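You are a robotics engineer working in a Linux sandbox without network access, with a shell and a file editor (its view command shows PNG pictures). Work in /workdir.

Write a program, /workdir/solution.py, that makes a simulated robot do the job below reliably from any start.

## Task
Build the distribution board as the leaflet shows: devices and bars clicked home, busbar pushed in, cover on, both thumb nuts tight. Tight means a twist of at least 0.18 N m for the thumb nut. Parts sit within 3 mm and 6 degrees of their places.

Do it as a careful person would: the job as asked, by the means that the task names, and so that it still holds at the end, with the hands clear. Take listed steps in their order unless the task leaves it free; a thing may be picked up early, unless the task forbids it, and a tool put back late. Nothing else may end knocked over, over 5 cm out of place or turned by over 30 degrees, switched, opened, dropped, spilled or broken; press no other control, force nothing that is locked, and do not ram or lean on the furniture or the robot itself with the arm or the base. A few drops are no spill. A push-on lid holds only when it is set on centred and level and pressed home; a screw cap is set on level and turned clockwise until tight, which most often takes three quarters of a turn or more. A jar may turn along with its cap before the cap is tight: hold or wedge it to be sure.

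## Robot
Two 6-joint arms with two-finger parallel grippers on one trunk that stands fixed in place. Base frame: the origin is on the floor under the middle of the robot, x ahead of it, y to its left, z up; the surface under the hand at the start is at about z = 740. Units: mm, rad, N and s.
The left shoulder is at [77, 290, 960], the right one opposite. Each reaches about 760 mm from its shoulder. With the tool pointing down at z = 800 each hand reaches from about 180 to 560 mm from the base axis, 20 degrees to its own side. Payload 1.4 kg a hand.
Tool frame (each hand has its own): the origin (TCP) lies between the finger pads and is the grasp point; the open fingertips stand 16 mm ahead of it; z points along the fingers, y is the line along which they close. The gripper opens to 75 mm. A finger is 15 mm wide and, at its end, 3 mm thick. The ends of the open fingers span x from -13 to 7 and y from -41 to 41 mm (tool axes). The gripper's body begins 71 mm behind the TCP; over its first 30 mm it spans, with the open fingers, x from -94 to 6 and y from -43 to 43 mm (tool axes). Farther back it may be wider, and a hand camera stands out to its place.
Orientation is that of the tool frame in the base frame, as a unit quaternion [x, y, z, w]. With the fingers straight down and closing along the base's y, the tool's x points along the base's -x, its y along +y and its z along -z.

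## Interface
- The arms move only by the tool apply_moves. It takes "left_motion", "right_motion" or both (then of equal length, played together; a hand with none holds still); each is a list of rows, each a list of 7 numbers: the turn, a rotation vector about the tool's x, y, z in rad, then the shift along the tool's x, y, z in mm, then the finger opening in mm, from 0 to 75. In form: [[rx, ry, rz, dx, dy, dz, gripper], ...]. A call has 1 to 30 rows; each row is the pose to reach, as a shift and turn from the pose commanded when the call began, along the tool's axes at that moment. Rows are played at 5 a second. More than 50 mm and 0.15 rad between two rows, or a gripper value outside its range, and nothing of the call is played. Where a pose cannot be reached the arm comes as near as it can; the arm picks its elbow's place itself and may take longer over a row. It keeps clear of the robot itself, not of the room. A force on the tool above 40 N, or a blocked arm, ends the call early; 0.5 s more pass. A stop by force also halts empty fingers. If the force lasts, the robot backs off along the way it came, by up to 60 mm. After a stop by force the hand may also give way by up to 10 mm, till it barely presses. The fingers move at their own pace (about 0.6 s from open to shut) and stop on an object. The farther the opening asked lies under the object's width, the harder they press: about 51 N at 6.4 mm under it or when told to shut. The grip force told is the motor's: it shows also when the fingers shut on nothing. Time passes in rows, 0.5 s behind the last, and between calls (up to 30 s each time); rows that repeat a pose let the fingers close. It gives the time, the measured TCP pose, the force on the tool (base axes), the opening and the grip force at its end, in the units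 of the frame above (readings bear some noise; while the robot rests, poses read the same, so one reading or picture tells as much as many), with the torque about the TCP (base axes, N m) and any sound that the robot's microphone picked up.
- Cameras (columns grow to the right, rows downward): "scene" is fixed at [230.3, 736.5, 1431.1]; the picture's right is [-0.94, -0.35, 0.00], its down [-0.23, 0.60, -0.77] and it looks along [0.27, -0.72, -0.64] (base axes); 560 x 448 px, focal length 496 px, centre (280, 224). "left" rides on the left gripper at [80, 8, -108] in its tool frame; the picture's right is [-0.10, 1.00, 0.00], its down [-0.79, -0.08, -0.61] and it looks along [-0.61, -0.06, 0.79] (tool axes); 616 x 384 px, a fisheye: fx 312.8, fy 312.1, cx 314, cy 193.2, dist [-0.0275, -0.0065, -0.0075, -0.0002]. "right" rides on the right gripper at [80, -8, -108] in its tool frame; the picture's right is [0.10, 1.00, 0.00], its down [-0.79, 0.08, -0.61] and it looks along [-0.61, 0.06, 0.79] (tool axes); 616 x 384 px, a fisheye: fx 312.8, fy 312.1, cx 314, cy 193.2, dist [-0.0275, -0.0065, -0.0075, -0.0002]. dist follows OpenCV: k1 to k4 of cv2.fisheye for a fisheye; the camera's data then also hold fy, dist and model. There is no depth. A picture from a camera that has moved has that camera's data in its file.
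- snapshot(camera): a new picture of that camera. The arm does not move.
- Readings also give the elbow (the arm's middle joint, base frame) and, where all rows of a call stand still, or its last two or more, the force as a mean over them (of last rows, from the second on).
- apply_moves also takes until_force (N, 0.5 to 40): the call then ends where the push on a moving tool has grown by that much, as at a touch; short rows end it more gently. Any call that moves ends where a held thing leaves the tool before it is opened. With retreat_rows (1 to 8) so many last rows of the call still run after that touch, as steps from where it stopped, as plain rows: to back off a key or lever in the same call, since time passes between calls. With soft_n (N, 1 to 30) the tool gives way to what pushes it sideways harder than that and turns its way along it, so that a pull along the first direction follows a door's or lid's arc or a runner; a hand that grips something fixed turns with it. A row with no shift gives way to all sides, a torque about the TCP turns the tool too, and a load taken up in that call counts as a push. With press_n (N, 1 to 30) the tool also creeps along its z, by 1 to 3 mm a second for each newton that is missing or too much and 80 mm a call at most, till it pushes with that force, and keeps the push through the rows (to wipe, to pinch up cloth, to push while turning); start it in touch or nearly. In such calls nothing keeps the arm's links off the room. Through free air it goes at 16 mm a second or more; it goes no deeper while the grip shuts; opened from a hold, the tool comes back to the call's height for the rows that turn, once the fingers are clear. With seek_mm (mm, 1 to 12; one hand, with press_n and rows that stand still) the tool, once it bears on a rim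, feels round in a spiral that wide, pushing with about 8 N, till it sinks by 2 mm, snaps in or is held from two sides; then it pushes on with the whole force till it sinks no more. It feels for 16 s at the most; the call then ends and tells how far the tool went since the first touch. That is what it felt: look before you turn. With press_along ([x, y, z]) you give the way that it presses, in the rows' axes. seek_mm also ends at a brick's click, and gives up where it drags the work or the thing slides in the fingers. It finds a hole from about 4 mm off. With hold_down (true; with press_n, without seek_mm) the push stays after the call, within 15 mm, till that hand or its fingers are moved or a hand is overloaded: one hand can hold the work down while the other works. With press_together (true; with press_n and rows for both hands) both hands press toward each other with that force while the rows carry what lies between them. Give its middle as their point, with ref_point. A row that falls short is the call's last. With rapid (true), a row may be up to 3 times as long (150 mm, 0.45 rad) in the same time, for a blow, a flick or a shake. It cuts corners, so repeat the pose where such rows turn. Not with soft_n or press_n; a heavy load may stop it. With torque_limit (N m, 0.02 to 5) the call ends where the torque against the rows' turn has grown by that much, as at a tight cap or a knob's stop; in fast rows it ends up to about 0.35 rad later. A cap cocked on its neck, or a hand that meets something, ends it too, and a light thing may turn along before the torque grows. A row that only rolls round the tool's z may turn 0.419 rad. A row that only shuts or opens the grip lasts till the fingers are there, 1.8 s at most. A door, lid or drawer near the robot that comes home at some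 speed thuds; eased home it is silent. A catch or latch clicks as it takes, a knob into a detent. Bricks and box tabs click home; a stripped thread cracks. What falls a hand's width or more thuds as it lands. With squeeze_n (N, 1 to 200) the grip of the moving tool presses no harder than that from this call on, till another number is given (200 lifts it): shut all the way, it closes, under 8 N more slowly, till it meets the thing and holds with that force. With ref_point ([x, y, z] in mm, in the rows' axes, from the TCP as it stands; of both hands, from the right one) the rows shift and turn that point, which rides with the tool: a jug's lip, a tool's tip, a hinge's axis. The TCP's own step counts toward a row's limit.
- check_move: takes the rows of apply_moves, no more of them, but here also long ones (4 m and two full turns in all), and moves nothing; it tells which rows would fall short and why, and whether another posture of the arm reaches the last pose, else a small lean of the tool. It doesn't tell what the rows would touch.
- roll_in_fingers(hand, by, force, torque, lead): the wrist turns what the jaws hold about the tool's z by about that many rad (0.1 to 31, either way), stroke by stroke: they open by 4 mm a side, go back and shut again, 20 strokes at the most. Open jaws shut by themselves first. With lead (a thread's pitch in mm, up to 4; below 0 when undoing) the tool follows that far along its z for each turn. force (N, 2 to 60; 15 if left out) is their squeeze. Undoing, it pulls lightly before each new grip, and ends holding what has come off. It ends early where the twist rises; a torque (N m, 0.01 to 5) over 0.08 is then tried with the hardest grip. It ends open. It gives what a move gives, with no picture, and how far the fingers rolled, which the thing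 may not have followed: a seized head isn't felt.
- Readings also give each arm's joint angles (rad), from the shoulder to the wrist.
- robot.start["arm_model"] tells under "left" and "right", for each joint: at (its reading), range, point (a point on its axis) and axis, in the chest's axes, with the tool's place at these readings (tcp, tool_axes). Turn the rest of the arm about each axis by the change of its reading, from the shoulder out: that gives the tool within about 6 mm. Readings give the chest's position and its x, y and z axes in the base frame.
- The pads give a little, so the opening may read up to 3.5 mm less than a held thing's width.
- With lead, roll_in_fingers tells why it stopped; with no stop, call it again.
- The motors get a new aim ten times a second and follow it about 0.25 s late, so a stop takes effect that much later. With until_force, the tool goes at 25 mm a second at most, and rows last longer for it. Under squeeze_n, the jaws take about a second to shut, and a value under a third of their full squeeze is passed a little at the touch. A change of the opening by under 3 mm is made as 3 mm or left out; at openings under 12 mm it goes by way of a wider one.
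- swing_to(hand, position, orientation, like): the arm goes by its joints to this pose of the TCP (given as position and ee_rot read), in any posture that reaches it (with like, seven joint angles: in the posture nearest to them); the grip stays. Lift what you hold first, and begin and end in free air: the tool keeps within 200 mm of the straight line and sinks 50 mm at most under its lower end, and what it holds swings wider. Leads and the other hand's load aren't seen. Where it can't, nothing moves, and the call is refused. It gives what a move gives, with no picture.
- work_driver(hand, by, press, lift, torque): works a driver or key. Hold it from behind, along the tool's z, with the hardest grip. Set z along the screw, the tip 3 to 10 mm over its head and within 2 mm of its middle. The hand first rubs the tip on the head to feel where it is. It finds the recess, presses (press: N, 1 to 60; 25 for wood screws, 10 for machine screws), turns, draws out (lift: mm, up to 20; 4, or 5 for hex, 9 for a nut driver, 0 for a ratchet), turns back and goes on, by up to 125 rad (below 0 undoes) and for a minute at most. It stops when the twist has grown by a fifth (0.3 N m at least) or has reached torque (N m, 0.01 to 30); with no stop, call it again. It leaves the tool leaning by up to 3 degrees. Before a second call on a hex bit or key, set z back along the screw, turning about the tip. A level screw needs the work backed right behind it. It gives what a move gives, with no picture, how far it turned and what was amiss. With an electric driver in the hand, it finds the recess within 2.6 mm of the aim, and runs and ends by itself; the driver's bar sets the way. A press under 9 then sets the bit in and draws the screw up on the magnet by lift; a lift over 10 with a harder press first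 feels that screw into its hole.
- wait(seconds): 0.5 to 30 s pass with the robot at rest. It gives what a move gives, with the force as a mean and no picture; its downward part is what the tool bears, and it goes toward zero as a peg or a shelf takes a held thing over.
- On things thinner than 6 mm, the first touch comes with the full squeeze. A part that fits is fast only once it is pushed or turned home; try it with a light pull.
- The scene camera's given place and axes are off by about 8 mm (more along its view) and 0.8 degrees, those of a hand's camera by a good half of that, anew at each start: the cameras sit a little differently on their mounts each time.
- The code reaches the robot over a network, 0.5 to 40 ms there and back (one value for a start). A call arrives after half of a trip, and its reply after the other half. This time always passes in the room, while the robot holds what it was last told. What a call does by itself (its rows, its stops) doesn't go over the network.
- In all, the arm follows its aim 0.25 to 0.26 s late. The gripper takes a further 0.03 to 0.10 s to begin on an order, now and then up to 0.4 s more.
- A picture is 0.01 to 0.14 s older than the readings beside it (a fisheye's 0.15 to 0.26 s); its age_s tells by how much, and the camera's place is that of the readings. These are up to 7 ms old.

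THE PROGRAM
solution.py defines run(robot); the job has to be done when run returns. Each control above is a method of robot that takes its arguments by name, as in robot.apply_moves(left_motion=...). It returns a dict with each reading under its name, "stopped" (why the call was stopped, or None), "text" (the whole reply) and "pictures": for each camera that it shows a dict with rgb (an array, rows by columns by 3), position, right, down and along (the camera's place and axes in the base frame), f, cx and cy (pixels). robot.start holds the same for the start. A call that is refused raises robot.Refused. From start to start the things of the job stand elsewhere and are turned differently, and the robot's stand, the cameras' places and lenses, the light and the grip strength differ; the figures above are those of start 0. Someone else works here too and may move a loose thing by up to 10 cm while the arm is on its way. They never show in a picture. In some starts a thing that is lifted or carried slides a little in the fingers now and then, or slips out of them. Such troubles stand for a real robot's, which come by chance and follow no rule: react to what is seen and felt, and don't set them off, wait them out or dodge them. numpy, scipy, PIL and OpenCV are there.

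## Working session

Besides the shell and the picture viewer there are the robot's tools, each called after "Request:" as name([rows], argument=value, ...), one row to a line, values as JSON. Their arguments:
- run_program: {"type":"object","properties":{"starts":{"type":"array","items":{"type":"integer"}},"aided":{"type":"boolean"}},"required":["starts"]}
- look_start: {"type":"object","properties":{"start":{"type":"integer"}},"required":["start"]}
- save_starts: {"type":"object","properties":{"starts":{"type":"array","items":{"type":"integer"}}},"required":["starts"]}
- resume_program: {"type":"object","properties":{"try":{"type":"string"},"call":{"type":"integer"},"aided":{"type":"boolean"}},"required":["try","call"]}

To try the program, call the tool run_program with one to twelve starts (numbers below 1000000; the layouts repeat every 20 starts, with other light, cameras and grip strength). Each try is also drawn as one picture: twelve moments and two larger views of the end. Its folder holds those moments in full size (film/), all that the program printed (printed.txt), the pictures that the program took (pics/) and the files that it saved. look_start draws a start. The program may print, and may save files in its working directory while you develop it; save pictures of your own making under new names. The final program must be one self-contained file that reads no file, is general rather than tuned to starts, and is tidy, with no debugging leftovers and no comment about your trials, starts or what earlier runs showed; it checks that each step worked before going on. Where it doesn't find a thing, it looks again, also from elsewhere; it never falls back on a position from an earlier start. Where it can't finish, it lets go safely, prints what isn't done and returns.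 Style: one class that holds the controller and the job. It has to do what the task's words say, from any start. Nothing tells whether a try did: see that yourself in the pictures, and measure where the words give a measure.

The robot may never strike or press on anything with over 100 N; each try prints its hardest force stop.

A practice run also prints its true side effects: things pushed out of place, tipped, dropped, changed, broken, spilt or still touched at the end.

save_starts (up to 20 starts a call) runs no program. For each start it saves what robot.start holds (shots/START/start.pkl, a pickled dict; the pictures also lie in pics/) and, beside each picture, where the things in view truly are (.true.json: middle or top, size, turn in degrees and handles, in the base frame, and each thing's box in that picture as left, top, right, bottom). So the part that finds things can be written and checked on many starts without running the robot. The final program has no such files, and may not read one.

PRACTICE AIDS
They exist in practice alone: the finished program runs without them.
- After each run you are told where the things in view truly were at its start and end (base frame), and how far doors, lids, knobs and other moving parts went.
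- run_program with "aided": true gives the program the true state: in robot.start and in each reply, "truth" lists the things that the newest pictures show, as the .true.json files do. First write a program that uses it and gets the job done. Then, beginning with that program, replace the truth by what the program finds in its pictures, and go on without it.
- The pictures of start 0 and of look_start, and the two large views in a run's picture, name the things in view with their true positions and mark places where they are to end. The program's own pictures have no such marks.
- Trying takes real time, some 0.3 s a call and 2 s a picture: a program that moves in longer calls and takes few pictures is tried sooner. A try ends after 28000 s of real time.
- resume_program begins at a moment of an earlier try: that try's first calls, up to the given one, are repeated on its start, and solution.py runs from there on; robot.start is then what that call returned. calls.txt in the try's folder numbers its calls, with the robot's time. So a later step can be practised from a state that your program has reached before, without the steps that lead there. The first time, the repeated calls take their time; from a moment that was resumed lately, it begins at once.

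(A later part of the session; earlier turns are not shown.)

```bash
cd /workdir && cat src/c_vision.py src/d_arm.py
```

```text
# ---------------------------------------------------------------- the gripper, in the tool frame

FINGER_FRONT = 6.5
FINGER = np.array([[16, -4.5, 2.2], [14, -6.5, 3.0], [2, -17.3, 5.1], [-10, -25.2, 7.2], [-46, -50.5, 22.0],
                   [-52, -58, 23.0], [-65, -92, 23.5]])  # sections: z, rear x, thickness
PAD_GIVE = 2.1  # how far shut fingers press into each other


def finger_sections(opening, side):
    return np.array([[(x, side * (opening / 2 + y), z) for x in (rear, FINGER_FRONT) for y in (0, thick)]
                     for z, rear, thick in FINGER])


def gripper_mask(lens, mount, opening):
    """Pixels that show neither the gripper nor the dark rim of the lens."""
    hidden = np.zeros(lens.size[::-1], np.uint8)
    lumps = [[(x, y + d, z) for x in (-90, -40, 0) for d in (0, 11) for z in (-62, -100)] for y in range(-44, 44, 11)]
    lumps.append([(x, y - opening / 2, z) for x in (-12, 7) for y in (-23, 0, 36) for z in (-58, -75)])
    for side in (-1, 1):
        sections = finger_sections(opening, side)
        lumps += [np.vstack(pair) for pair in zip(sections, sections[1:])]
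    for lump in lumps:
        pixels = project(lens, carry(inverse(mount), lump))
        cv2.fillConvexPoly(hidden, cv2.convexHull(np.round(pixels).astype(np.int32)), 1)
    rim = np.ones_like(hidden)
    cv2.circle(rim, tuple(int(c) for c in lens.centre), int(lens.focal[0] * 0.985), 0, -1)
    return cv2.dilate(hidden | rim, np.ones((5, 5), np.uint8), borderValue=1) == 0


# ---------------------------------------------------------------- colours and edges


def tones(rgb):
    """Log brightness and two log colour ratios."""
    red, green, blue = np.moveaxis(np.log(np.asarray(rgb, np.float32) + 14), -1, 0)
    return np.stack([(red + green + blue) / 3, 2 * (red - green), 1.2 * (red + green - 2 * blue) / 2], -1)


EDGE_WEIGHT = 0.3  # neighbouring samples of an edge err alike, so each counts little
PAINT_TONES = tones([COLOURS[name] for name in PAINTS])


def sample(image, pixels):
    pixels = np.asarray(pixels, np.float32)
    flat = pixels.reshape(-1, 2)
    padded = np.vstack([flat, np.zeros((-len(flat) % 1024, 2), np.float32)]).reshape(-1, 1024, 2)
    values = cv2.remap(image, padded, None, cv2.INTER_LINEAR, borderMode=cv2.BORDER_REPLICATE)
    return values.reshape(padded.size // 2, -1)[:len(flat)].reshape(pixels.shape[:-1] + image.shape[2:])


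def in_sight(view, pixels):
    column, row = np.round(np.moveaxis(pixels, -1, 0)).astype(int)
    return view.clear[np.clip(row, 0, view.clear.shape[0] - 1), np.clip(column, 0, view.clear.shape[1] - 1)]


def cast_scene(scene, directions):
    """Like cast, for a list of (shape, pose in the camera's frame); rays that miss get the table's paint."""
    count = len(directions)
    reach, paint, normal = np.full(count, np.inf), np.zeros(count, int), np.zeros((count, 3))
    owner = np.full(count, -1)
    for index, (form, pose) in enumerate(scene):
        middle = carry(pose, (form.low + form.high) / 2)
        aimed = np.flatnonzero(np.linalg.norm(np.cross(directions, middle), axis=1)
                               < np.linalg.norm(form.high - form.low) / 2)
        if len(aimed):
            near, colour, facing = cast(form, pose, directions[aimed])
            first = near < reach[aimed]
            rows = aimed[first]
            reach[rows], paint[rows], normal[rows], owner[rows] = near[first], colour[first], facing[first], index
    return reach, paint, normal, owner


def visible_edges(view, form, pose, others=(), spacing=3.0):
    """The edge samples of a shape that the view should show, with the contrast to expect across them."""
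    points = carry(pose, form.points)
    pixels = project(view.lens, points)
    ahead = project(view.lens, points + form.tangents @ pose[:3, :3].T) - pixels
    length = np.linalg.norm(ahead, axis=1)
    across = unit(ahead)[:, ::-1] * (1, -1)
    keep = np.flatnonzero(in_sight(view, pixels) & (length * np.linalg.norm(points, axis=1) > 90))
    offsets = np.array([-2.2, -0.3, 0.3, 2.2])
    cells = np.c_[np.round(pixels[keep] / spacing), form.source[keep]].astype(int)
    keep = keep[np.unique(cells @ np.array([1, 1 << 10, 1 << 20, 1 << 28, 1 << 31]), return_index=True)[1]]
    if not len(keep):
        return Record(index=keep, across=np.zeros((0, 2)), contrast=np.zeros((0, 3)), trust=np.zeros(0))
    probes = pixels[keep, None] + offsets[:, None] * across[keep, None]
    reach, paint, normal, owner = (v.reshape(len(keep), 4, *v.shape[1:]) for v in
                                   cast_scene([(form, pose), *others], rays(view.lens, probes).reshape(-1, 3)))
    distance = np.linalg.norm(points[keep], axis=1)

    def alike(i, j):
        return (paint[:, i] == paint[:, j]) & ((normal[:, i] * normal[:, j]).sum(1) > 0.7) & (owner[:, i] == owner[:, j])

    close = np.abs(reach[:, 1:3] - distance[:, None]) < 0.012 * distance[:, None] + 0.5
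    shown = close.any(1) & (reach[:, 1:3].min(1) > 0.975 * distance - 1) & ~alike(1, 2)
    painted = paint[:, 1] != paint[:, 2]
    wide = np.where(painted, (paint[:, 0] == paint[:, 1]) & (paint[:, 2] == paint[:, 3]), alike(0, 1) & alike(2, 3))
    shown &= wide & in_sight(view, probes).all(1)
    contrast = PAINT_TONES[paint[:, 2]] - PAINT_TONES[paint[:, 1]]
    trust = np.where(np.linalg.norm(contrast, axis=1) > 0.3, 1.0, 0.5)
    return Record(index=keep[shown], across=across[keep[shown]], contrast=contrast[shown], trust=trust[shown])


def edge_strength(step, contrast):
    """How well changes of tone fit the expected contrasts."""
    light, hue = contrast[..., 0], np.linalg.norm(contrast[..., 1:], axis=-1)
    along = (step[..., 1:] * unit(contrast[..., 1:])).sum(-1)
    bright = np.where(np.abs(light) > 0.6, np.maximum(step[..., 0] * np.sign(light), 0),
                      np.abs(step[..., 0]) * np.where(hue > 0.45, 0.5, 0.8))
    return np.where(hue > 0.45, np.maximum(along + np.minimum(bright, np.maximum(3 * along + 0.1, 0)), 0),
                    bright * np.exp(-np.linalg.norm(step[..., 1:], axis=-1) ** 2 / (0.1 + 2 * hue + bright) ** 2))


def find_edges(view, pixels, across, contrast, reach):
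    """Offsets along the normals to the best fitting edges of the picture, and their strengths from 0 to 1."""
    steps = np.arange(-reach - 1.5, reach + 1.6, 0.5)
    line = pixels[:, None] + steps[:, None] * across[:, None]
    along = across[:, None, ::-1] * (1.2, -1.2)
    profile = (sample(view.smooth, line) + sample(view.smooth, line + along) + sample(view.smooth, line - along)) / 3
    tone = tones(profile)
    strength = edge_strength(tone[:, 4:] - tone[:, :-4], contrast[:, None]) * in_sight(view, line[:, 2:-2])
    steps = steps[3:-3]
    peak = (strength[:, 1:-1] >= strength[:, :-2]) & (strength[:, 1:-1] > strength[:, 2:])
    merit = peak * strength[:, 1:-1] / (strength[:, 1:-1] + 0.25) * np.exp(-0.5 * (steps / reach) ** 2)
    best, rows = merit.argmax(1), np.arange(len(pixels))
    found = strength[rows, best + 1] * (merit[rows, best] > 0)
    # The place of the edge is taken from the plain colours, where blur is symmetric.
    change = profile[:, 4:] - profile[:, :-4]
    slope = np.maximum((change * unit(change[rows, best + 1])[:, None]).sum(-1), 0)
    window = np.clip(best[:, None] + 1 + np.arange(-3, 4), 0, slope.shape[1] - 1)
    weight = slope[rows[:, None], window]
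    weight = np.maximum(weight - 0.5 * weight.max(1, keepdims=True), 0) + 1e-6
    offset = (weight * (window - 1)).sum(1) / weight.sum(1) * 0.5 + steps[0]
    return offset, found ** 2 / (found ** 2 + 0.08 ** 2)


def pixel_slopes(lens, points, across):
    """Change of the pixels along their normals per shift (mm) and turn (rad) of points in the camera's frame."""
    here = project(lens, points)
    slide = np.stack([((project(lens, points + 0.05 * axis) - here) * across).sum(1) / 0.05 for axis in (X, Y, Z)], 1)
    return np.c_[slide, np.cross(points, slide)]


def adjoint(pose):
    """Turns a small shift and turn in a pose's own frame into one in the outer frame."""
    matrix = np.kron(np.eye(2), pose[:3, :3])
    matrix[:3, 3:] = np.cross(pose[:3, 3], pose[:3, :3].T).T
    return matrix


def edge_terms(view, form, pose, edges, reach):
    """Slopes (per step in the shape's own frame), offsets and weights that pull a shape onto the picture's edges."""
    if len(edges.index) < 3:
        return np.zeros((0, 6)), np.zeros(0), np.zeros(0)
    points = carry(pose, form.points[edges.index])
    offset, strength = find_edges(view, project(view.lens, points), edges.across, edges.contrast, reach)
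    return pixel_slopes(view.lens, points, edges.across) @ adjoint(pose), offset, strength * edges.trust


def robust(miss, scale):
    return 1 / (1 + (miss / scale) ** 2) ** 2


def firmness(frame_in_shape, millimetres, degrees):
    """How firmly a shape's pose is known, from its spreads along and about the axes of some frame."""
    weights = np.r_[np.broadcast_to(millimetres, 3), np.radians(np.broadcast_to(degrees, 3))] ** -2.0
    change = adjoint(inverse(frame_in_shape))
    return (change.T * weights) @ change


def fit_pose(views, form, pose, reaches, others=(), firm=None, expected=None):
    """Pulls a shape onto the edges of some pictures, against a firmness that holds it to an expected pose.
    Also tells how many of its edges were found, and how firmly they fix it."""
    firm = firmness(np.eye(4), 30, 10) if firm is None else firm
    for reach in reaches:
        terms, wanted = [], 10
        for view in views:
            into = inverse(view.camera)
            edges = visible_edges(view, form, into @ pose, [(other, into @ place) for other, place in others])
            terms.append(edge_terms(view, form, into @ pose, edges, reach))
            wanted += edges.trust.sum()
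        slopes, offsets, weights = (np.concatenate(column) for column in zip(*terms))
        back = np.zeros(6) if expected is None else untwist(inverse(pose) @ expected)
        step = np.zeros(6)
        for widen in (1.5, 1.5, 1, 1, 1):
            pull = weights * robust(slopes @ step - offsets, widen * max(reach / 2, 0.8))
            sharpness = EDGE_WEIGHT * (slopes.T * pull) @ slopes + firm
            step = np.linalg.solve(sharpness, EDGE_WEIGHT * (slopes.T * pull) @ offsets + firm @ back)
        pose = pose @ twist(step)
    return Record(pose=pose, score=pull.sum() / wanted, count=wanted, firm=sharpness)


def finger_outline(opening):
    """Points on the outline of the fingers as their camera sees it, with its direction and outward side."""
    opening = opening if opening > 1 else -PAD_GIVE
    depths = np.arange(15.0, -44, -2)
    rear, thick = (np.interp(-depths, -FINGER[:, 0], FINGER[:, column]) for column in (1, 2))
    samples = []
    for side in (-1, 1):
        lines = [(np.c_[0 * depths + FINGER_FRONT, side * (opening / 2 + thick), depths], side * Y)]
        if opening > 40:
            lines.append((np.c_[rear, 0 * depths + side * opening / 2, depths][1:], -X))
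        for line, outward in lines:
            samples += [(p, t, outward) for p, t in zip(line, unit(np.gradient(line, axis=0)))]
        samples += [((FINGER_FRONT, side * (opening / 2 + 1.1), FINGER[0, 0]), Y, Z)] * 4
    return np.array(samples).transpose(1, 0, 2)


def fit_mount(views, nominal):
    """The camera's true place on the tool, from the outline of the fingers in its pictures."""
    prior = np.diag(np.array([5, 5, 8, 0.008, 0.008, 0.008]) ** -2.0)
    tool = inverse(nominal)
    for reach in (24, 20, 14, 10, 6, 4, 3, 2, 2):
        terms = []
        for view in views:
            points, tangents, outward = finger_outline(view.opening)
            pixels, ahead, beyond = (project(view.lens, carry(tool, points + 0.1 * d)) for d in (0, tangents, outward))
            across = unit(ahead - pixels)[:, ::-1] * (1, -1)
            across *= np.sign(dot(beyond - pixels, across))[:, None]
            terms.append((pixel_slopes(view.lens, carry(tool, points), across),
                          *find_edges(view, pixels, across, np.tile(X, (len(points), 1)), reach)))
        slopes, offsets, weights = (np.concatenate(column) for column in zip(*terms))
        step = np.zeros(6)
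        for _ in range(5):
            pull = weights * robust(slopes @ step - offsets, max(reach / 2, 0.8))
            step = np.linalg.solve((slopes.T * pull) @ slopes + prior,
                                   (slopes.T * pull) @ offsets - prior @ untwist(tool @ nominal))
        tool = twist(step) @ tool
    return inverse(tool), pull.mean()


def rough_board_poses(view):
    """Likely poses of the board, from where the picture shows grey amid the table's colour."""
    tone = tones(view.smooth)
    warmth = np.clip((tone[..., 1] + tone[..., 2] - 0.45) / 0.25, -1, 1).astype(np.float32)
    ring = np.array([(x, y) for x in np.linspace(-1, 1, 13) for y in (-1, 1)]
                    + [(x, y) for x in (-1, 1) for y in np.linspace(-0.75, 0.75, 6)])
    points = np.vstack([np.c_[ring * (142, 77), 0 * ring[:, 0]], np.c_[ring * (160, 95), 0 * ring[:, 0] - PLATE]])
    places = np.array([(x, y, TABLE_TOP + PLATE) for x in range(380, 620, 6) for y in range(-220, 140, 6)])
    found = []
    for yaw in range(-114, -64, 3):
        pixels = project(view.lens, carry(inverse(view.camera), carry(turn(Z, yaw), points) + places[:, None]))
        score = (sample(warmth, pixels) * in_sight(view, pixels)) @ np.repeat((-1, 1), len(ring))
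        found.append((score.max(), shift(*places[score.argmax()]) @ turn(Z, yaw)))
    return [pose for _, pose in sorted(found, key=lambda entry: -entry[0])[:3]]
# ---------------------------------------------------------------- the arm
# Its angles are: heading, shoulder, elbow, wrist pitch, wrist sway and roll.

JOINTS = [0, 1, 3, 4, 5, 6]
STIFFNESS = np.array([80e3, 80e3, 80e3, 10e3, 10e3, 10e3])  # N mm per rad
# How far the readings may be off: joint offsets, sag of shoulder, pitch and sway, the arm's foot, the tool.
ERROR_SPREAD = np.r_[np.radians([1.0, 0.7, 0.7, 4.0, 1.5, 4.0, 0.4, 0.9, 0.7]),
                     4.0, 4.0, 4.0, np.radians([0.5, 0.5, 0.01]), 1.5, 1.5, 2.0, np.radians([0.5, 0.5, 0.5])]


def chain_of(model, chest):
    """The measures and angle limits of an arm from the robot's model of it."""
    point, axis = np.array(model["point"])[JOINTS] + chest, np.array(model["axis"])[JOINTS]
    tool = frame(np.transpose(model["tool_axes"]), model["tcp"] + chest)
    wrist = point[5] + axis[5] * (axis[5] @ (point[4] - point[5]))
    chain = Record(foot=np.r_[point[0, :2], point[1, 2]], lead=np.linalg.norm((point[1] - point[0])[:2]),
                   links=np.linalg.norm(np.diff([*point[1:4], wrist], axis=0), axis=1),
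                   wrist=carry(inverse(tool), wrist))
    angles = angles_of(chain, tool)
    nudged = tool_pose(chain, angles + 0.01 * np.eye(6))
    sense = np.sign((untwist(nudged @ inverse(tool))[:, 3:] * axis).sum(1))
    travel = np.array(model["range"])[JOINTS] - np.array(model["at"])[JOINTS, None]
    chain.limits = np.sort(angles[:, None] + sense[:, None] * travel).T
    return chain


def joint_points(chain, angles):
    """Places of shoulder, elbow, pitch joint and wrist."""
    heading, slopes = angles[..., :1], np.cumsum(angles[..., 1:4], -1)[..., None]
    outward = np.cos(heading) * X + np.sin(heading) * Y
    links = chain.links[:, None] * (np.sin(slopes) * outward[..., None, :] + np.cos(slopes) * Z)
    return np.cumsum(np.concatenate([(chain.foot + chain.lead * outward)[..., None, :], links], -2), -2)


def tool_pose(chain, angles):
    points = joint_points(chain, angles)
    heading, sway, roll = angles[..., :1], angles[..., 4:5], angles[..., 5:]
    side, link = np.cos(heading) * Y - np.sin(heading) * X, unit(points[..., 3, :] - points[..., 2, :])
    back, ahead = np.cross(side, link), np.cos(sway) * link + np.sin(sway) * side
    front = np.cos(roll) * back + np.sin(roll) * np.cross(ahead, back)
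    pose = np.zeros(angles.shape[:-1] + (4, 4)) + np.eye(4)
    pose[..., :3, :3] = np.stack([front, np.cross(ahead, front), ahead], -1)
    pose[..., :3, 3] = points[..., 3, :] - pose[..., :3, :3] @ chain.wrist
    return pose


def angles_of(chain, pose):
    """The inverse of tool_pose; out of reach the arm comes out stretched."""
    wrist = pose[..., :3, :3] @ chain.wrist + pose[..., :3, 3] - chain.foot
    front, ahead = pose[..., :3, 0], pose[..., :3, 2]
    outward = unit(wrist * (1, 1, 0))
    side = np.cross(Z, outward)
    link = unit(ahead - dot(ahead, side)[..., None] * side)
    joint = wrist - chain.links[2] * link
    far, high, (upper, fore) = dot(joint, outward) - chain.lead, joint[..., 2], chain.links[:2]
    elbow = np.arccos(np.clip((far ** 2 + high ** 2 - upper ** 2 - fore ** 2) / (2 * upper * fore), -1, 1))
    shoulder = np.arctan2(far, high) - np.arctan2(fore * np.sin(elbow), upper + fore * np.cos(elbow))
    pitch = np.pi - np.arctan2(dot(link, outward), -link[..., 2]) - shoulder - elbow
    back = np.cross(side, link)
    return np.stack([np.arctan2(outward[..., 1], outward[..., 0]), shoulder, elbow, pitch,
                     np.arcsin(dot(ahead, side)), np.arctan2(dot(front, np.cross(ahead, back)), dot(front, back))], -1)


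def slack(chain, angles):
    """Radians to the nearest joint limit; a nearly stretched elbow counts as one."""
    room = np.minimum(angles - chain.limits[0], chain.limits[1] - angles).min(-1)
    return np.minimum(room, angles[..., 2] - 0.3)


def joint_errors(errors, angles):
    loads = np.sin([angles[..., 1] - 0.6, angles[..., 1:4].sum(-1), angles[..., 4]])
    return errors[:6] + np.moveaxis(loads, 0, -1) * errors[6:9] @ np.eye(6)[[1, 3, 4]]


def foot_error(chain, errors):
    return shift(*chain.foot) @ twist(errors[9:15]) @ shift(*-chain.foot)


def true_pose(chain, errors, angles):
    """Where the tool really is when the motors read these angles."""
    return foot_error(chain, errors) @ tool_pose(chain, angles + joint_errors(errors, angles)) @ twist(errors[15:])


def motor_angles(chain, errors, pose):
    """The inverse of true_pose."""
    angles = angles_of(chain, inverse(foot_error(chain, errors)) @ pose @ inverse(twist(errors[15:])))
    return angles - joint_errors(errors, angles - joint_errors(errors, angles))


def aim_beyond(chain, errors, angles, point, force):
    """How far the soft motors must aim beyond some angles for a point of the tool to exert a force."""
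    points = true_pose(chain, errors, angles + 1e-4 * np.eye(7, 6)) @ np.r_[point, 1]
    return (points[:6] - points[6])[:, :3] / 1e-4 @ force / STIFFNESS


def calibrate(arms, board):
    """Fits both arms' errors to their sightings of the board, and returns the board's pose."""
    size = len(ERROR_SPREAD)
    for _ in range(4):
        matrix = np.diag(np.r_[1e-4, 1e-4, 1, np.tile(ERROR_SPREAD ** -2, len(arms))])
        pull = -np.concatenate([np.zeros(3)] + [arm.errors / ERROR_SPREAD ** 2 for arm in arms])
        for number, arm in enumerate(arms):
            if not arm.sightings:
                continue
            angles, seen, whiten = (np.array(column) for column in zip(*arm.sightings))

            def misses(errors, pose):
                steps = untwist(inverse(pose) @ true_pose(arm.chain, errors, angles) @ arm.mount @ seen)
                return (whiten @ steps[..., None])[..., 0]

            miss = misses(arm.errors, board)
            slopes = np.stack([misses(arm.errors, board @ twist(step)) - miss for step in 1e-4 * np.eye(6)[[0, 1, 5]]]
                              + [misses(arm.errors + step, board) - miss for step in 1e-4 * np.eye(size)], -1) / 1e-4
            weighted = slopes / np.sqrt(1 + dot(miss, miss) / 25)[:, None, None]
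            rows = np.r_[0:3, 3 + number * size + np.arange(size)]
            matrix[np.ix_(rows, rows)] += np.einsum("nki,nkj->ij", weighted, slopes)
            pull[rows] -= np.einsum("nki,nk->i", weighted, miss)
        step = np.linalg.solve(matrix, pull)
        board = board @ twist([step[0], step[1], 0, 0, 0, step[2]])
        for arm, change in zip(arms, step[3:].reshape(-1, size)):
            arm.errors = arm.errors + change
    return board


# ---------------------------------------------------------------- keeping clear of things

HOVER = 45.0  # how far the fingers stand back from a grip for the last look
SPARE = 10.0  # how much wider than a part the fingers open


@functools.cache
def finger_balls(opening):
    """Points (x, y, z, 0) on both fingers."""
    depths = np.r_[16:-12:-4.0, -14:-66:-8.0]
    rear, thick = (np.interp(-depths, -FINGER[:, 0], FINGER[:, column]) for column in (1, 2))
    return np.array([(x, side * (opening / 2 + y), z, 0) for side in (-1, 1) for z, r, t in zip(depths, rear, thick)
                     for x in np.linspace(r, FINGER_FRONT, 3 + int(-r / 12)) for y in (0, t)])


def hand_balls(camera):
    """Balls (x, y, z, radius) that cover the gripper's body, its motor and the camera."""
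    body = [(x, y, z, 10) for x in np.linspace(-85, -5, 6) for y in np.linspace(-35, 35, 5) for z in (-73, -88)]
    body += [(x, y, -54, 2) for x in (-91, -74) for y in np.linspace(-48, 48, 9)]
    motor = [(-44, 0, z, 32) for z in (-115, -140)]
    return np.array(body + motor + [(87, camera[1], -117, 19)] + [(x, 0, -118, 10) for x in (0, 20, 40, 60)])


def arm_balls(chain, angles):
    """Balls in the base frame that cover the forearm and the wrist."""
    points = joint_points(chain, angles)
    blend = np.array([[0, 1, 0, 0], [0, 0.7, 0.3, 0], [0, 0.45, 0.55, 0], [0, 0.2, 0.8, 0], [0, 0, 1, 0], [0, 0, 0, 1]])
    side = np.cos(angles[0]) * Y - np.sin(angles[0]) * X
    motor = points[3] + 55 * np.cross(unit(points[3] - points[2]), side)
    return np.c_[np.vstack([blend @ points, motor]), [45, 40, 40, 40, 45, 42, 42]]


def carry_balls(pose, balls):
    return np.c_[carry(pose, balls[:, :3]), balls[:, 3]]


def swept(balls):
    """Balls that ride on the tool, along its way to a grip."""
    return np.vstack([balls - (0, 0, back, 0) for back in (0, HOVER / 2, HOVER)])


def solids_of(items):
    """All the solid boxes of some (shape, pose) pairs."""
    return Record(centre=np.vstack([carry(pose, form.centre[form.solid]) for form, pose in items]),
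                  axes=np.vstack([pose[:3, :3] @ form.axes[form.solid] for form, pose in items]),
                  half=np.vstack([form.half[form.solid] for form, _ in items]))


def clearance(solids, balls, enough=25.0):
    """The least gap between balls and solids, if it is less than enough."""
    low, high = (balls[:, :3] - balls[:, 3:]).min(0), (balls[:, :3] + balls[:, 3:]).max(0)
    extent = (np.abs(solids.axes) @ solids.half[..., None])[..., 0] + enough
    near = ((solids.centre + extent > low) & (solids.centre - extent < high)).all(1)
    if not near.any():
        return enough
    nearby = Record(centre=solids.centre[near], axes=solids.axes[near], half=solids.half[near])
    return min(enough, (gaps(nearby, balls[:, :3]) - balls[:, 3:]).min())


# ---------------------------------------------------------------- ways to hold a part

REGRIP = 6.0  # the cost of setting a part down and taking it anew
PAD = np.array([-1.0, 0, 9])  # the middle of a fingertip's pad
TIP = np.array([1.0, 0, 16])
PAD_POINTS = np.array([(x, 0, z) for z in np.arange(15.0, -12, -2) for x in np.arange(6.0, -26, -2)
                       if x > np.interp(-z, -FINGER[:, 0], FINGER[:, 1])])


def grips_of(sort):
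    """Tool poses in a part's frame that hold it, with their widths and a cost that grows as the pads touch less."""
    grips = []
    own = solids_of([(sort.form, np.eye(4))])
    for axis, width, places in sort.holds:
        ahead = -X if axis[2] else -Z
        square = frame(np.c_[np.cross(axis, ahead), axis, ahead], (0, 0, 0))
        balls = swept(np.vstack([finger_balls(width + SPARE), hand_balls((0, 0, 0))]))
        for place, pitch, flip in itertools.product(places, range(-180, 180, 5), (0, 180)):
            pose = shift(*place) @ turn(axis, pitch) @ square @ turn(Z, flip) @ shift(*-PAD)
            touch = min((gaps(own, carry(pose, PAD_POINTS + side * (width / 2 - 1) * Y)).min(1) < 0).sum()
                        for side in (-1, 1))
            room = clearance(own, carry_balls(pose, balls), SPARE / 2) if touch >= 10 else 0
            if room > 1.5:
                grips.append((pose, width, (25 / touch) ** 2 + (3 / room) ** 3))
    poses, widths, costs = (np.array(column) for column in zip(*grips))
    return Record(poses=poses, widths=widths, costs=costs)


def penalty(room, least, easy):
    """A cost that is 1 where there is easy room, and endless where there is less than the least."""
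    return np.where(room > least, (easy / np.maximum(room, least)) ** 2, np.inf)


def least(costs):
    return np.unravel_index(costs.argmin(), costs.shape)


def cheapest_way(first, between, last, grip_costs):
    """The best way to a seat by one or two places on the table, from the costs of each arm's grips at the start,
    at each place and at the seat. Gives the total for each first grip, and the way's (place, arm, grip) steps."""
    finishing = between + np.float32(last + grip_costs)
    detour = between + (finishing.min((1, 2), keepdims=True) + REGRIP)
    retaking = between + np.float32(np.minimum(last, detour.min(0)) + grip_costs)
    totals = between + np.float32(first) + (retaking.min((1, 2), keepdims=True) + REGRIP)
    chosen = least(totals)
    side, number = least(retaking[chosen[0]])
    steps, further = [chosen, (chosen[0], side, number)], detour[:, side, number].argmin()
    if detour[further, side, number] < last[side, number]:
        steps += [(further, side, number), (further, *least(finishing[further]))]
    return totals[chosen[0]], steps
```

```bash
cd /workdir && cat src/e_detect.py src/f_hunt.py
```

```text
# ---------------------------------------------------------------- telling paints apart


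def balanced(rgb, clear):
    """A smoothed picture whose exposure and colour cast give the table its usual colour."""
    smooth = cv2.GaussianBlur(rgb.astype(np.float32), (0, 0), 0.6)
    warmth = tones(smooth[clear])[:, 1:].sum(1)
    table = np.median(smooth[clear][warmth >= min(0.45, np.percentile(warmth, 98))], 0)
    return smooth * np.float32(COLOURS["table"] / (table + 1))


def paint_looks():
    """The tones of each paint where only the table lights it, in mixed light and in full light,
    and matrices that scale a miss by their spread."""
    colours = np.array(list(COLOURS.values()))
    expected = tones([colours * (0.57, 0.44, 0.34) + 2, colours * (0.71, 0.63, 0.55) + 4, colours * (1.04, 0.98, 0.93) + 28])
    expected[:, 0] = PAINT_TONES[0]
    along = unit(expected * (0, 1, 1))
    spreads = (0.28, 0.08, 0.04) + np.linalg.norm(PAINT_TONES[:, 1:], axis=1)[:, None] * (0, 0.2, 0.05)
    spreads[0] = 0.3, 0.06, 0.025
    return expected, np.float32(np.stack([X + 0 * along, along, np.cross(X, along)], -2) / spreads[..., None])


LIT_TONES, TONE_SCALES = paint_looks()
TONE_PEAKS = np.abs(np.linalg.det(TONE_SCALES))
SHADE, MIXED, FULL = range(3)


def likelihood(tone, paint, *lights):
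    """How likely tones are for paints, in the best of some lights."""
    misses = (np.einsum("...ij,...j->...i", TONE_SCALES[light, paint], tone - LIT_TONES[light, paint]) for light in lights)
    return TONE_PEAKS[FULL, paint] / (1 + np.min([dot(miss, miss) for miss in misses], 0) / 6) ** 4.5


# ---------------------------------------------------------------- searching the table
# All views are laid over each other on a grid; a top face shows in the same place only on the layer at its height.

CELL, LAYER, FAR = 4.0, 7, 500.0
GRID = np.stack(np.meshgrid(np.arange(100, 900, CELL), np.arange(-760, 760, CELL), [TABLE_TOP], indexing="ij"), -1)[:, :, 0]


def covers(view, points):
    """Pixels of points in the base frame, and which of them the view shows near enough."""
    points = carry(inverse(view.camera), points)
    pixels = project(view.lens, points)
    return pixels, in_sight(view, pixels) & (np.linalg.norm(points, axis=-1) < FAR)


def paint_maps(views, layer):
    """For each paint, how clearly it shows at one height above each cell of the grid."""
    maps, count = np.zeros((len(PAINTS), *GRID.shape[:2]), np.float32), np.full(GRID.shape[:2], 0.5)
    for view in views:
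        pixels, shown = covers(view, GRID + layer * LAYER * Z)
        if shown.any():
            tone = tones(sample(view.smooth, pixels[shown]))
            chances = np.array([likelihood(tone, paint, FULL) for paint in range(len(PAINTS))])
            maps[:, shown] += chances / (np.maximum(chances.max(0), likelihood(tone, PAINTS.index("white"), SHADE, MIXED)) + 2)
            count += shown
    maps /= count
    maps[1:] = np.sqrt(maps[1:]) - maps[0]
    maps[0] = np.minimum(2 * maps[0], 1)
    return maps


def pattern(form, stance):
    """A shape from above: places, layers, paints and weights of spots on it and on the table around it.
    The first spot lies deepest inside its outline."""
    corners = carry(stance, form.corners)[..., :2].reshape(-1, 2)
    xs, ys = np.meshgrid(*(np.arange(low - 10, high + 10, 2.0) for low, high in zip(corners.min(0), corners.max(0))))
    spots = np.c_[xs.ravel(), ys.ravel(), np.zeros(xs.size)]
    directions = unit(spots - 9000 * Z)
    reach, paint, _ = cast(form, shift(z=-9000) @ stance, directions)
    inside, outside = (ndimage.distance_transform_edt(mask.reshape(xs.shape)).ravel() for mask in (reach < np.inf, reach == np.inf))
    on, around = (rows[(np.arange(count) * 0.618 % 1 * len(rows)).astype(int)]
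                  for rows, count in ((np.flatnonzero(inside), 60), (np.flatnonzero((outside > 2) & (outside < 4.5)), 30)))
    on[0] = inside.argmax()
    layers = np.round((9000 + reach[on] * directions[on, 2]) / LAYER).astype(int)
    weights = np.bincount(paint[on])[paint[on]] ** -0.5
    return Record(spots=spots[np.r_[on, around]], layers=np.r_[layers, [0] * 30], paints=np.r_[paint[on], [0] * 30],
                  weights=np.r_[weights / weights.sum(), [1 / 60] * 30])


def scan(maps, wanted, cells, yaws):
    """How well a pattern fits with its first spot on each of some cells, and the pose that fits best there."""
    turns = np.array([turn(Z, yaw) @ shift(*-wanted.spots[0]) for yaw in yaws])
    scores = []
    for pose in turns:
        steps = np.round(carry(pose, wanted.spots) / CELL).astype(int)
        offsets = np.c_[wanted.layers, wanted.paints, steps[:, :2]] @ maps.strides // maps.itemsize
        scores.append(maps.take(cells[:, None] + offsets, mode="wrap") @ wanted.weights)
    poses = turns[np.argmax(scores, 0)]
    poses[:, :3, 3] += GRID.reshape(-1, 3)[cells]
    return np.max(scores, 0), poses


def likely_parts(maps, sort, cells, count):
    """For each stance and each quarter of the turns, some separate places where a sort of part fits best."""
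    for stance in sort.stances:
        wanted = pattern(sort.form, stance)
        covered = cells[maps[wanted.layers[0], 0].take(cells) < 0.8]
        for first in range(0, 360 // min(len(sort.twins), 4) if stance[2, 2] > 0.9 else 360, 90) if len(covered) else ():
            scores, poses = scan(maps, wanted, covered, range(first, first + 90, 10))
            middles = poses @ stance @ np.r_[sort.middle, 1]
            for _ in range(count):
                best = scores.argmax()
                if scores[best] > 0.5:
                    yield Record(sort=sort, pose=poses[best] @ stance)
                scores[np.linalg.norm(middles - middles[best], axis=1) < 22] = 0


def table_outline(maps):
    """The corners of the smallest rectangle round the table top, as far as it was seen."""
    patches = ndimage.label(maps[0, 0] > 0.9)[0]
    points = GRID[patches == np.bincount(patches[patches > 0]).argmax()]
    yaw = min(np.arange(-8, 8, 0.5), key=lambda degrees: np.ptp(carry(turn(Z, -degrees), points), axis=0)[:2].prod())
    (near, right, _), (far, left, _) = np.percentile(carry(turn(Z, -yaw), points), (0, 100), 0)
    return carry(turn(Z, yaw), [(near, right, 0), (far, right, 0), (far, left, 0), (near, left, 0)])[:, :2]


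def within(outline, points):
    """How far inside an outline some points lie."""
    inward = unit(np.roll(outline, -1, 0) - outline)[:, ::-1] * (-1, 1)
    return (np.asarray(points)[..., :2] @ inward.T - dot(outline, inward)).min(-1)


def find_leaflet(maps):
    """The pose of the leaflet, from the straight edge along which it stands on the table."""
    spots = np.array([(x, y, 0) for x in (0, -8) for y in np.arange(-200, 201, 10)]
                     + [(x, y * side, 0) for y in (202, 220) for x in range(4, 44, 4) for side in (-1, 1)])
    inside = (spots[:, 0] >= 0) & (np.abs(spots[:, 1]) < 210)
    wanted = Record(spots=np.vstack([(-4, 0, 0), spots]), layers=[0] * (len(spots) + 1), paints=[0] * (len(spots) + 1),
                    weights=np.r_[0, np.where(inside, -1, 1)] / inside.sum())
    scores, poses = scan(maps, wanted, np.flatnonzero((GRID[..., 0] > 620) & (np.abs(GRID[..., 1]) < 350)), range(-25, 26))
    return poses[scores.argmax()]


# ---------------------------------------------------------------- weighing a guess


def views_of(views, point, count):
    """The nearest views that show a point; if none does, the nearest of all."""
    views = sorted(views, key=lambda view: np.linalg.norm(view.camera[:3, 3] - point))
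    return [view for view in views if covers(view, point)[1]][:count] or views[:1]


def colour_gain(view, form, pose, others, stride=1):
    """How much better a shape explains a view's colours than what lies behind it, and the area in which it shows.
    Each square millimetre adds about 1 to the gain where the paint is right, and -1 where the table shows."""
    into = inverse(view.camera)
    corners = project(view.lens, carry(into @ pose, form.corners.reshape(-1, 3)))
    ranges = (np.arange(max(low, 0), min(high + 1, size), stride)
              for low, high, size in zip(corners.min(0).astype(int), corners.max(0), view.lens.size))
    pixels = np.stack(np.meshgrid(*ranges), -1).reshape(-1, 2).astype(int)
    pixels = pixels[in_sight(view, pixels)]
    directions = rays(view.lens, pixels)
    reach, paint, normal = cast(form, into @ pose, directions)
    hit = np.isfinite(reach)
    behind, backdrop, facing, _ = cast_scene([(other, into @ place) for other, place in others], directions[hit])
    tone, up = tones(view.smooth[pixels[hit, 1], pixels[hit, 0]]), view.camera[2, :3]
    area = (reach[hit] < behind + 2) * (stride * reach[hit] / view.lens.focal[0]) ** 2
    own, rival = (likelihood(tone, paints, MIXED, np.where(normals @ up > 0.7, FULL, SHADE))
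                  for paints, normals in ((paint[hit], normal[hit]), (backdrop, facing)))
    return np.array([area @ np.log((own + 2) / (rival + 2)) / 4.5, area.sum()])


def grounded(sort, pose):
    """The nearest pose in which a part rests on the table."""
    stance = max(sort.stances, key=lambda candidate: candidate[2, :3] @ pose[2, :3])
    spin = pose[:3, :3] @ stance[:3, :3].T
    rested = turn(Z, np.degrees(np.arctan2(spin[1, 0] - spin[0, 1], spin[0, 0] + spin[1, 1]))) @ stance
    return shift(*(carry(pose, sort.middle) - carry(rested, sort.middle))[:2], TABLE_TOP) @ rested


def resting(sort, pose):
    return np.less(apart(grounded(sort, pose), pose), (5, 8)).all()


def settled(sort, pose):
    return grounded(sort, pose) if resting(sort, pose) else pose


def middle_of(part):
    return carry(part.pose, part.sort.middle)


def leeway(sort, pose, millimetres, degrees):
    """The firmness of a loose part. One that rests on the table may be elsewhere on it, but stays level with it."""
    spreads = ((millimetres, millimetres, 1.5), (0.3, 0.3, degrees)) if resting(sort, pose) else (min(millimetres, 3), 3)
    return firmness(inverse(pose) @ shift(*carry(pose, sort.middle)), *spreads)


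def glance(guess, views, others):
    """A quick measure of how well a guess explains the colours in some views."""
    gains = [colour_gain(view, guess.sort.form, guess.pose, others, 3) for view in views_of(views, middle_of(guess), 4)]
    guess.gain, area = np.mean(gains, 0)
    return guess.gain / (area + 1)


def examine(guess, views, others):
    """Fits a guess to each view that shows it. Gives a part with the shares of its colours and edges that were found."""
    sort, views = guess.sort, views_of(views, middle_of(guess), 8)
    pose = settled(sort, guess.pose)
    fits = [fit_pose([view], sort.form, pose, (8, 5, 3, 2), others, leeway(sort, pose, 6, 6), pose) for view in views]
    gain, area = np.mean([colour_gain(view, sort.form, fit.pose, others) for view, fit in zip(views, fits)], 0)
    step = np.median([untwist(inverse(pose) @ fit.pose) for fit in fits], 0)
    pose = grounded(sort, pose @ twist(step)) if resting(sort, pose) else pose @ twist(step)
    return Record(sort=sort, pose=pose, gain=gain, colours=gain / (area + 1),
                  edges=np.average([fit.score for fit in fits], weights=[fit.count for fit in fits]),
                  sights=[(view, fit.pose) for view, fit in zip(views, fits)])


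def plausible(part):
    return part.edges > 0.3 and part.colours > 0.15


def mark_evidence(view, pose):
    """Above zero where a view shows yellow or green on a mark at a pose, and below where it should but does not."""
    pixels, shown = covers(view, carry(pose, list(itertools.product(range(-4, 5, 2), (-1.5, 0, 1.5), (-1, 0, 1)))))
    tone = tones(sample(view.smooth, pixels))
    tint = np.sort(np.clip(np.minimum(tone[:, 2], 1) - tone[:, 1], 0, 0.6))[-10:].mean()
    return shown.all() * max(unit(view.camera[:3, 3] - pose[:3, 3]) @ pose[:3, 2], 0) * (tint - 0.15)


def identify(part, sorts, others):
    """Gives a part the sort and the way round, among those with its outline, that its views show best.
    Tells by how much that way round leads."""
    mark, options = part.sort.mark, []
    for sort in {sort.name: sort for sort in sorts if np.allclose(sort.form.high, part.sort.form.high)}.values():
        for flip in mark.flips if mark else [UPRIGHT]:
            evidence = sum(colour_gain(view, sort.form, pose @ flip, others)[0] / 400
                           + (mark_evidence(view, pose @ flip @ mark.pose) if mark else 0) for view, pose in part.sights)
            options.append((evidence, sort, flip))
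    options.sort(key=lambda option: -option[0])
    evidence, part.sort, flip = options[0]
    part.pose, part.sights = settled(part.sort, part.pose @ flip), [(view, pose @ flip) for view, pose in part.sights]
    return evidence - options[1][0] if mark else np.inf


def clash(form, pose, other, place):
    """Whether two shapes take up the same room."""
    if apart(pose, place)[0] > 500:
        return False
    return any(gaps(outer, carry(step, (inner.corners + inner.centre[:, None]).reshape(-1, 3) / 2)).min() < -1
               for inner, outer, step in ((form, other, inverse(place) @ pose), (other, form, inverse(pose) @ place)))


def detect(views, maps, outline, wanted, known):
    """Finds parts of the wanted sorts among known things: the largest first, each against the rivals for its place."""
    found, wanted = [], list(wanted)
    cells = np.flatnonzero((ndimage.minimum_filter(maps[0, 0], 3) < 0.8) & (within(outline, GRID) > 14))
    for count in (3, 6, 12):
        others = known + [(part.sort.form, part.pose) for part in found]
        free = cells[gaps(solids_of(others), GRID.reshape(-1, 3)[cells] + 6 * Z).min(1) > 5]
        guesses = [guess for sort in {sort.name: sort for sort in wanted}.values() for guess in likely_parts(maps, sort, free, count)
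                   if not any(clash(sort.form, guess.pose, *other) for other in others) and glance(guess, views, others) > 0.15]
        guesses.sort(key=lambda guess: -guess.gain)
        while guesses:
            first = guesses[0]
            rivals = [guess for guess in guesses if guess is first or guess.gain > 0.5 * first.gain
                      and clash(guess.sort.form, guess.pose, first.sort.form, first.pose)][:8]
            best = max((examine(guess, views, others) for guess in rivals), key=lambda part: part.gain * part.edges)
            if best.edges > 0.2:
                identify(best, wanted, others)
                best = examine(best, views, others)
            guesses = [guess for guess in guesses if not any(guess is rival for rival in rivals)]
            SEEN.append(Record(**{**vars(best), "sights": [0] * len(best.sights)}))  # dev
            if plausible(best):
                found.append(best)
                others.append((best.sort.form, best.pose))
                wanted.pop([sort is best.sort for sort in wanted].index(True))
                guesses = [guess for guess in guesses if any(sort is guess.sort for sort in wanted)
                           and not clash(guess.sort.form, guess.pose, *others[-1])]
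    return found
SEEN = []  # dev


def heights(items, spots):
    """How high some shapes rise above spots on the table."""
    eye = spots.mean(0) + 3e4 * Z
    reach = cast_scene([(form, shift(*-eye) @ pose) for form, pose in items], unit(spots - eye))[0]
    return np.maximum(np.linalg.norm(spots - eye, axis=1) - reach, 0)


def top_spot(form, pose):
    """A flat place on top of a shape, near its middle."""
    steps = np.array(list(itertools.product(range(-40, 41, 2), range(-40, 41, 2), [0])))
    spots = steps + (*carry(pose, (form.low + form.high) / 2)[:2], TABLE_TOP)
    rise = heights([(form, pose)], spots)
    rough = ndimage.morphological_gradient(rise.reshape(41, 41), 6).ravel()
    best = np.where(rise > 0, rough + np.linalg.norm(steps, axis=1) / 20, np.inf).argmin()
    return spots[best] + rise[best] * Z
# ---------------------------------------------------------------- finding a part that fell and may lie any way


def skin(form, dice, count=120):
    """Spots spread evenly over the outside of a shape, with their normals and paints."""
    areas = (form.half.prod(1)[:, None] / form.half).ravel()
    index, axis = np.divmod(dice.choice(len(areas), 6 * count, p=areas / areas.sum()), 3)
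    local = dice.uniform(-1, 1, (len(index), 3))
    outward = np.sign(local) * np.eye(3)[axis]
    local = np.where(outward, outward, local) * form.half[index]
    points, normals = (np.einsum("nij,nj->ni", form.axes[index], vectors) for vectors in (local, outward))
    points += form.centre[index]
    outside = np.flatnonzero(gaps(form, points + 0.05 * normals).min(1) > 0)[:count]
    return Record(points=np.float32(points[outside]), normals=np.float32(normals[outside]), paints=form.paint[index[outside]])


def surprises(view, known, outline):
    """At every other pixel, the range of the known things, and how much better than they each paint explains the colour.
    The leaflet and what lies beyond the table may have any colour."""
    tone = tones(view.smooth[::2, ::2])
    directions = rays(view.lens, np.stack(np.indices(tone.shape[:2])[::-1], -1).reshape(-1, 2) * 2)
    scene = known + [(TABLE, np.eye(4))]
    reach, paint, _, owner = cast_scene([(form, inverse(view.camera) @ pose) for form, pose in scene], directions)
    modelled = (np.array([form is not LEAFLET_STAND for form, _ in scene] + [False])[owner]
                & (within(outline, carry(view.camera, directions * np.minimum(reach, 2 * FAR)[:, None])) > 5))
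    reach, paint, modelled = (values.reshape(tone.shape[:2]) for values in (reach, paint, modelled))
    chances = np.array([likelihood(tone, k, SHADE, MIXED, FULL) for k in range(len(PAINTS))])
    expected = np.max([chance * ndimage.maximum_filter(paint == k, 3) for k, chance in enumerate(chances)], 0)
    gains = np.log((chances + 2) / (expected + 2)) * (view.clear[::2, ::2] & modelled)
    return Record(view=view, reach=reach, gains=np.float32(gains))


def hunt(views, part, known, outline):
    """Likely poses, near where it was last, of a part that has come to lie on or among known things."""
    sort, dice = part.sort, np.random.default_rng(len(views))
    spots, pictures = skin(sort.form, dice), [surprises(view, known, outline) for view in views]
    spots.points -= np.float32(sort.middle)
    corner = np.array([*middle_of(part)[:2] - 300, TABLE_TOP])
    floor = TABLE_TOP + heights(known, corner + 2 * np.indices((300, 300, 1)).reshape(3, -1).T).reshape(300, 300)

    def merits(poses):
        """Lets poses of the part's middle down till they touch, and tells how well they explain the views; flat is likelier."""
        turns = np.float32(poses[:, :3, :3].transpose(0, 2, 1))
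        points, normals = spots.points @ turns + np.float32(poses[:, None, :3, 3]), spots.normals @ turns
        cells = np.clip((points - corner) // 2, 0, 299).astype(int)
        rise = (floor[cells[..., 0], cells[..., 1]] - points[..., 2]).max(1)
        poses[:, 2, 3] += rise
        points[..., 2] += rise[:, None]
        total = 0
        for picture in pictures:
            sight = points - np.float32(picture.view.camera[:3, 3])
            reach = np.linalg.norm(sight, axis=-1)
            pixels = np.round(project(picture.view.lens, sight @ np.float32(picture.view.camera[:3, :3])) / 2).astype(int)
            row, column = (np.clip(pixels[..., 1 - k], 0, picture.reach.shape[k] - 1) for k in (0, 1))
            facing = np.maximum(-dot(normals, sight), 0) / reach * (reach < picture.reach[row, column] + 8)
            total += (facing * picture.gains[spots.paints, row, column]).mean(1)
        return total / len(pictures) + 0.2 * (poses[:, 2, :3] ** 6).max(1)

    def scattered(poses, count, millimetres, radians):
        poses = np.repeat(poses, count, 0)
        steps = dice.normal(size=(len(poses), 5)) * (np.arange(len(poses)) % count > 0)[:, None]
        poses[:, :2, 3] += millimetres * steps[:, :2]
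        poses[:, :3, :3] = Rotation.from_rotvec(radians * steps[:, 2:]).as_matrix() @ poses[:, :3, :3]
        return poses

    def best(poses, count):
        return poses[merits(poses).argsort()[::-1][:count]]

    last = (part.pose @ shift(*sort.middle))[None]
    poses = best(scattered(last, 8000, 90, 3), 100)
    for millimetres in (15, 8):
        poses = best(scattered(poses, 40, millimetres, 3), 100)
    poses = np.vstack([poses[:30], best(scattered(last, 2000, 20, 0.25), 6)])
    for scale in 0.78 ** np.arange(12):
        families = scattered(poses, 60, 7 * scale, 0.45 * scale)
        poses = families[merits(families).reshape(-1, 60).argmax(1) + 60 * np.arange(len(poses))]
    poses, chosen = best(poses, len(poses)), []
    level = np.array([frame(stance[:3, :3], poses[0, :3, 3]) for stance in sort.stances])
    for pose in np.vstack([best(level, 3), poses]) @ shift(*-sort.middle):
        if not any(np.less(apart(pose @ twin, other), (8, 20)).all() for other in chosen for twin in sort.twins):
            chosen.append(pose)
    return chosen[:10]


def detect_fallen(views, part, known, outline):
    """A lost part as some views show it, in any pose, or None."""
    guesses = []
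    for pose in hunt(views_of(views, middle_of(part) * (1, 1, 0) + TABLE_TOP * Z, 6), part, known, outline):
        firm = firmness(shift(*part.sort.middle), 5, 10)
        fit = fit_pose(views_of(views, carry(pose, part.sort.middle), 6), part.sort.form, pose, (8, 6, 4, 3, 3), known, firm)
        guesses.append(examine(Record(sort=part.sort, pose=fit.pose), views, known))
    SEEN.extend(guesses)  # dev
    solids = solids_of(known + [(TABLE, np.eye(4))])
    found = max(guesses, key=lambda guess: guess.gain * guess.edges
                * (gaps(solids, carry(guess.pose, part.sort.form.points[::3])).min() > -4))
    identify(found, [part.sort], known)
    found = examine(found, views, known)
    return found if plausible(found) else None
```

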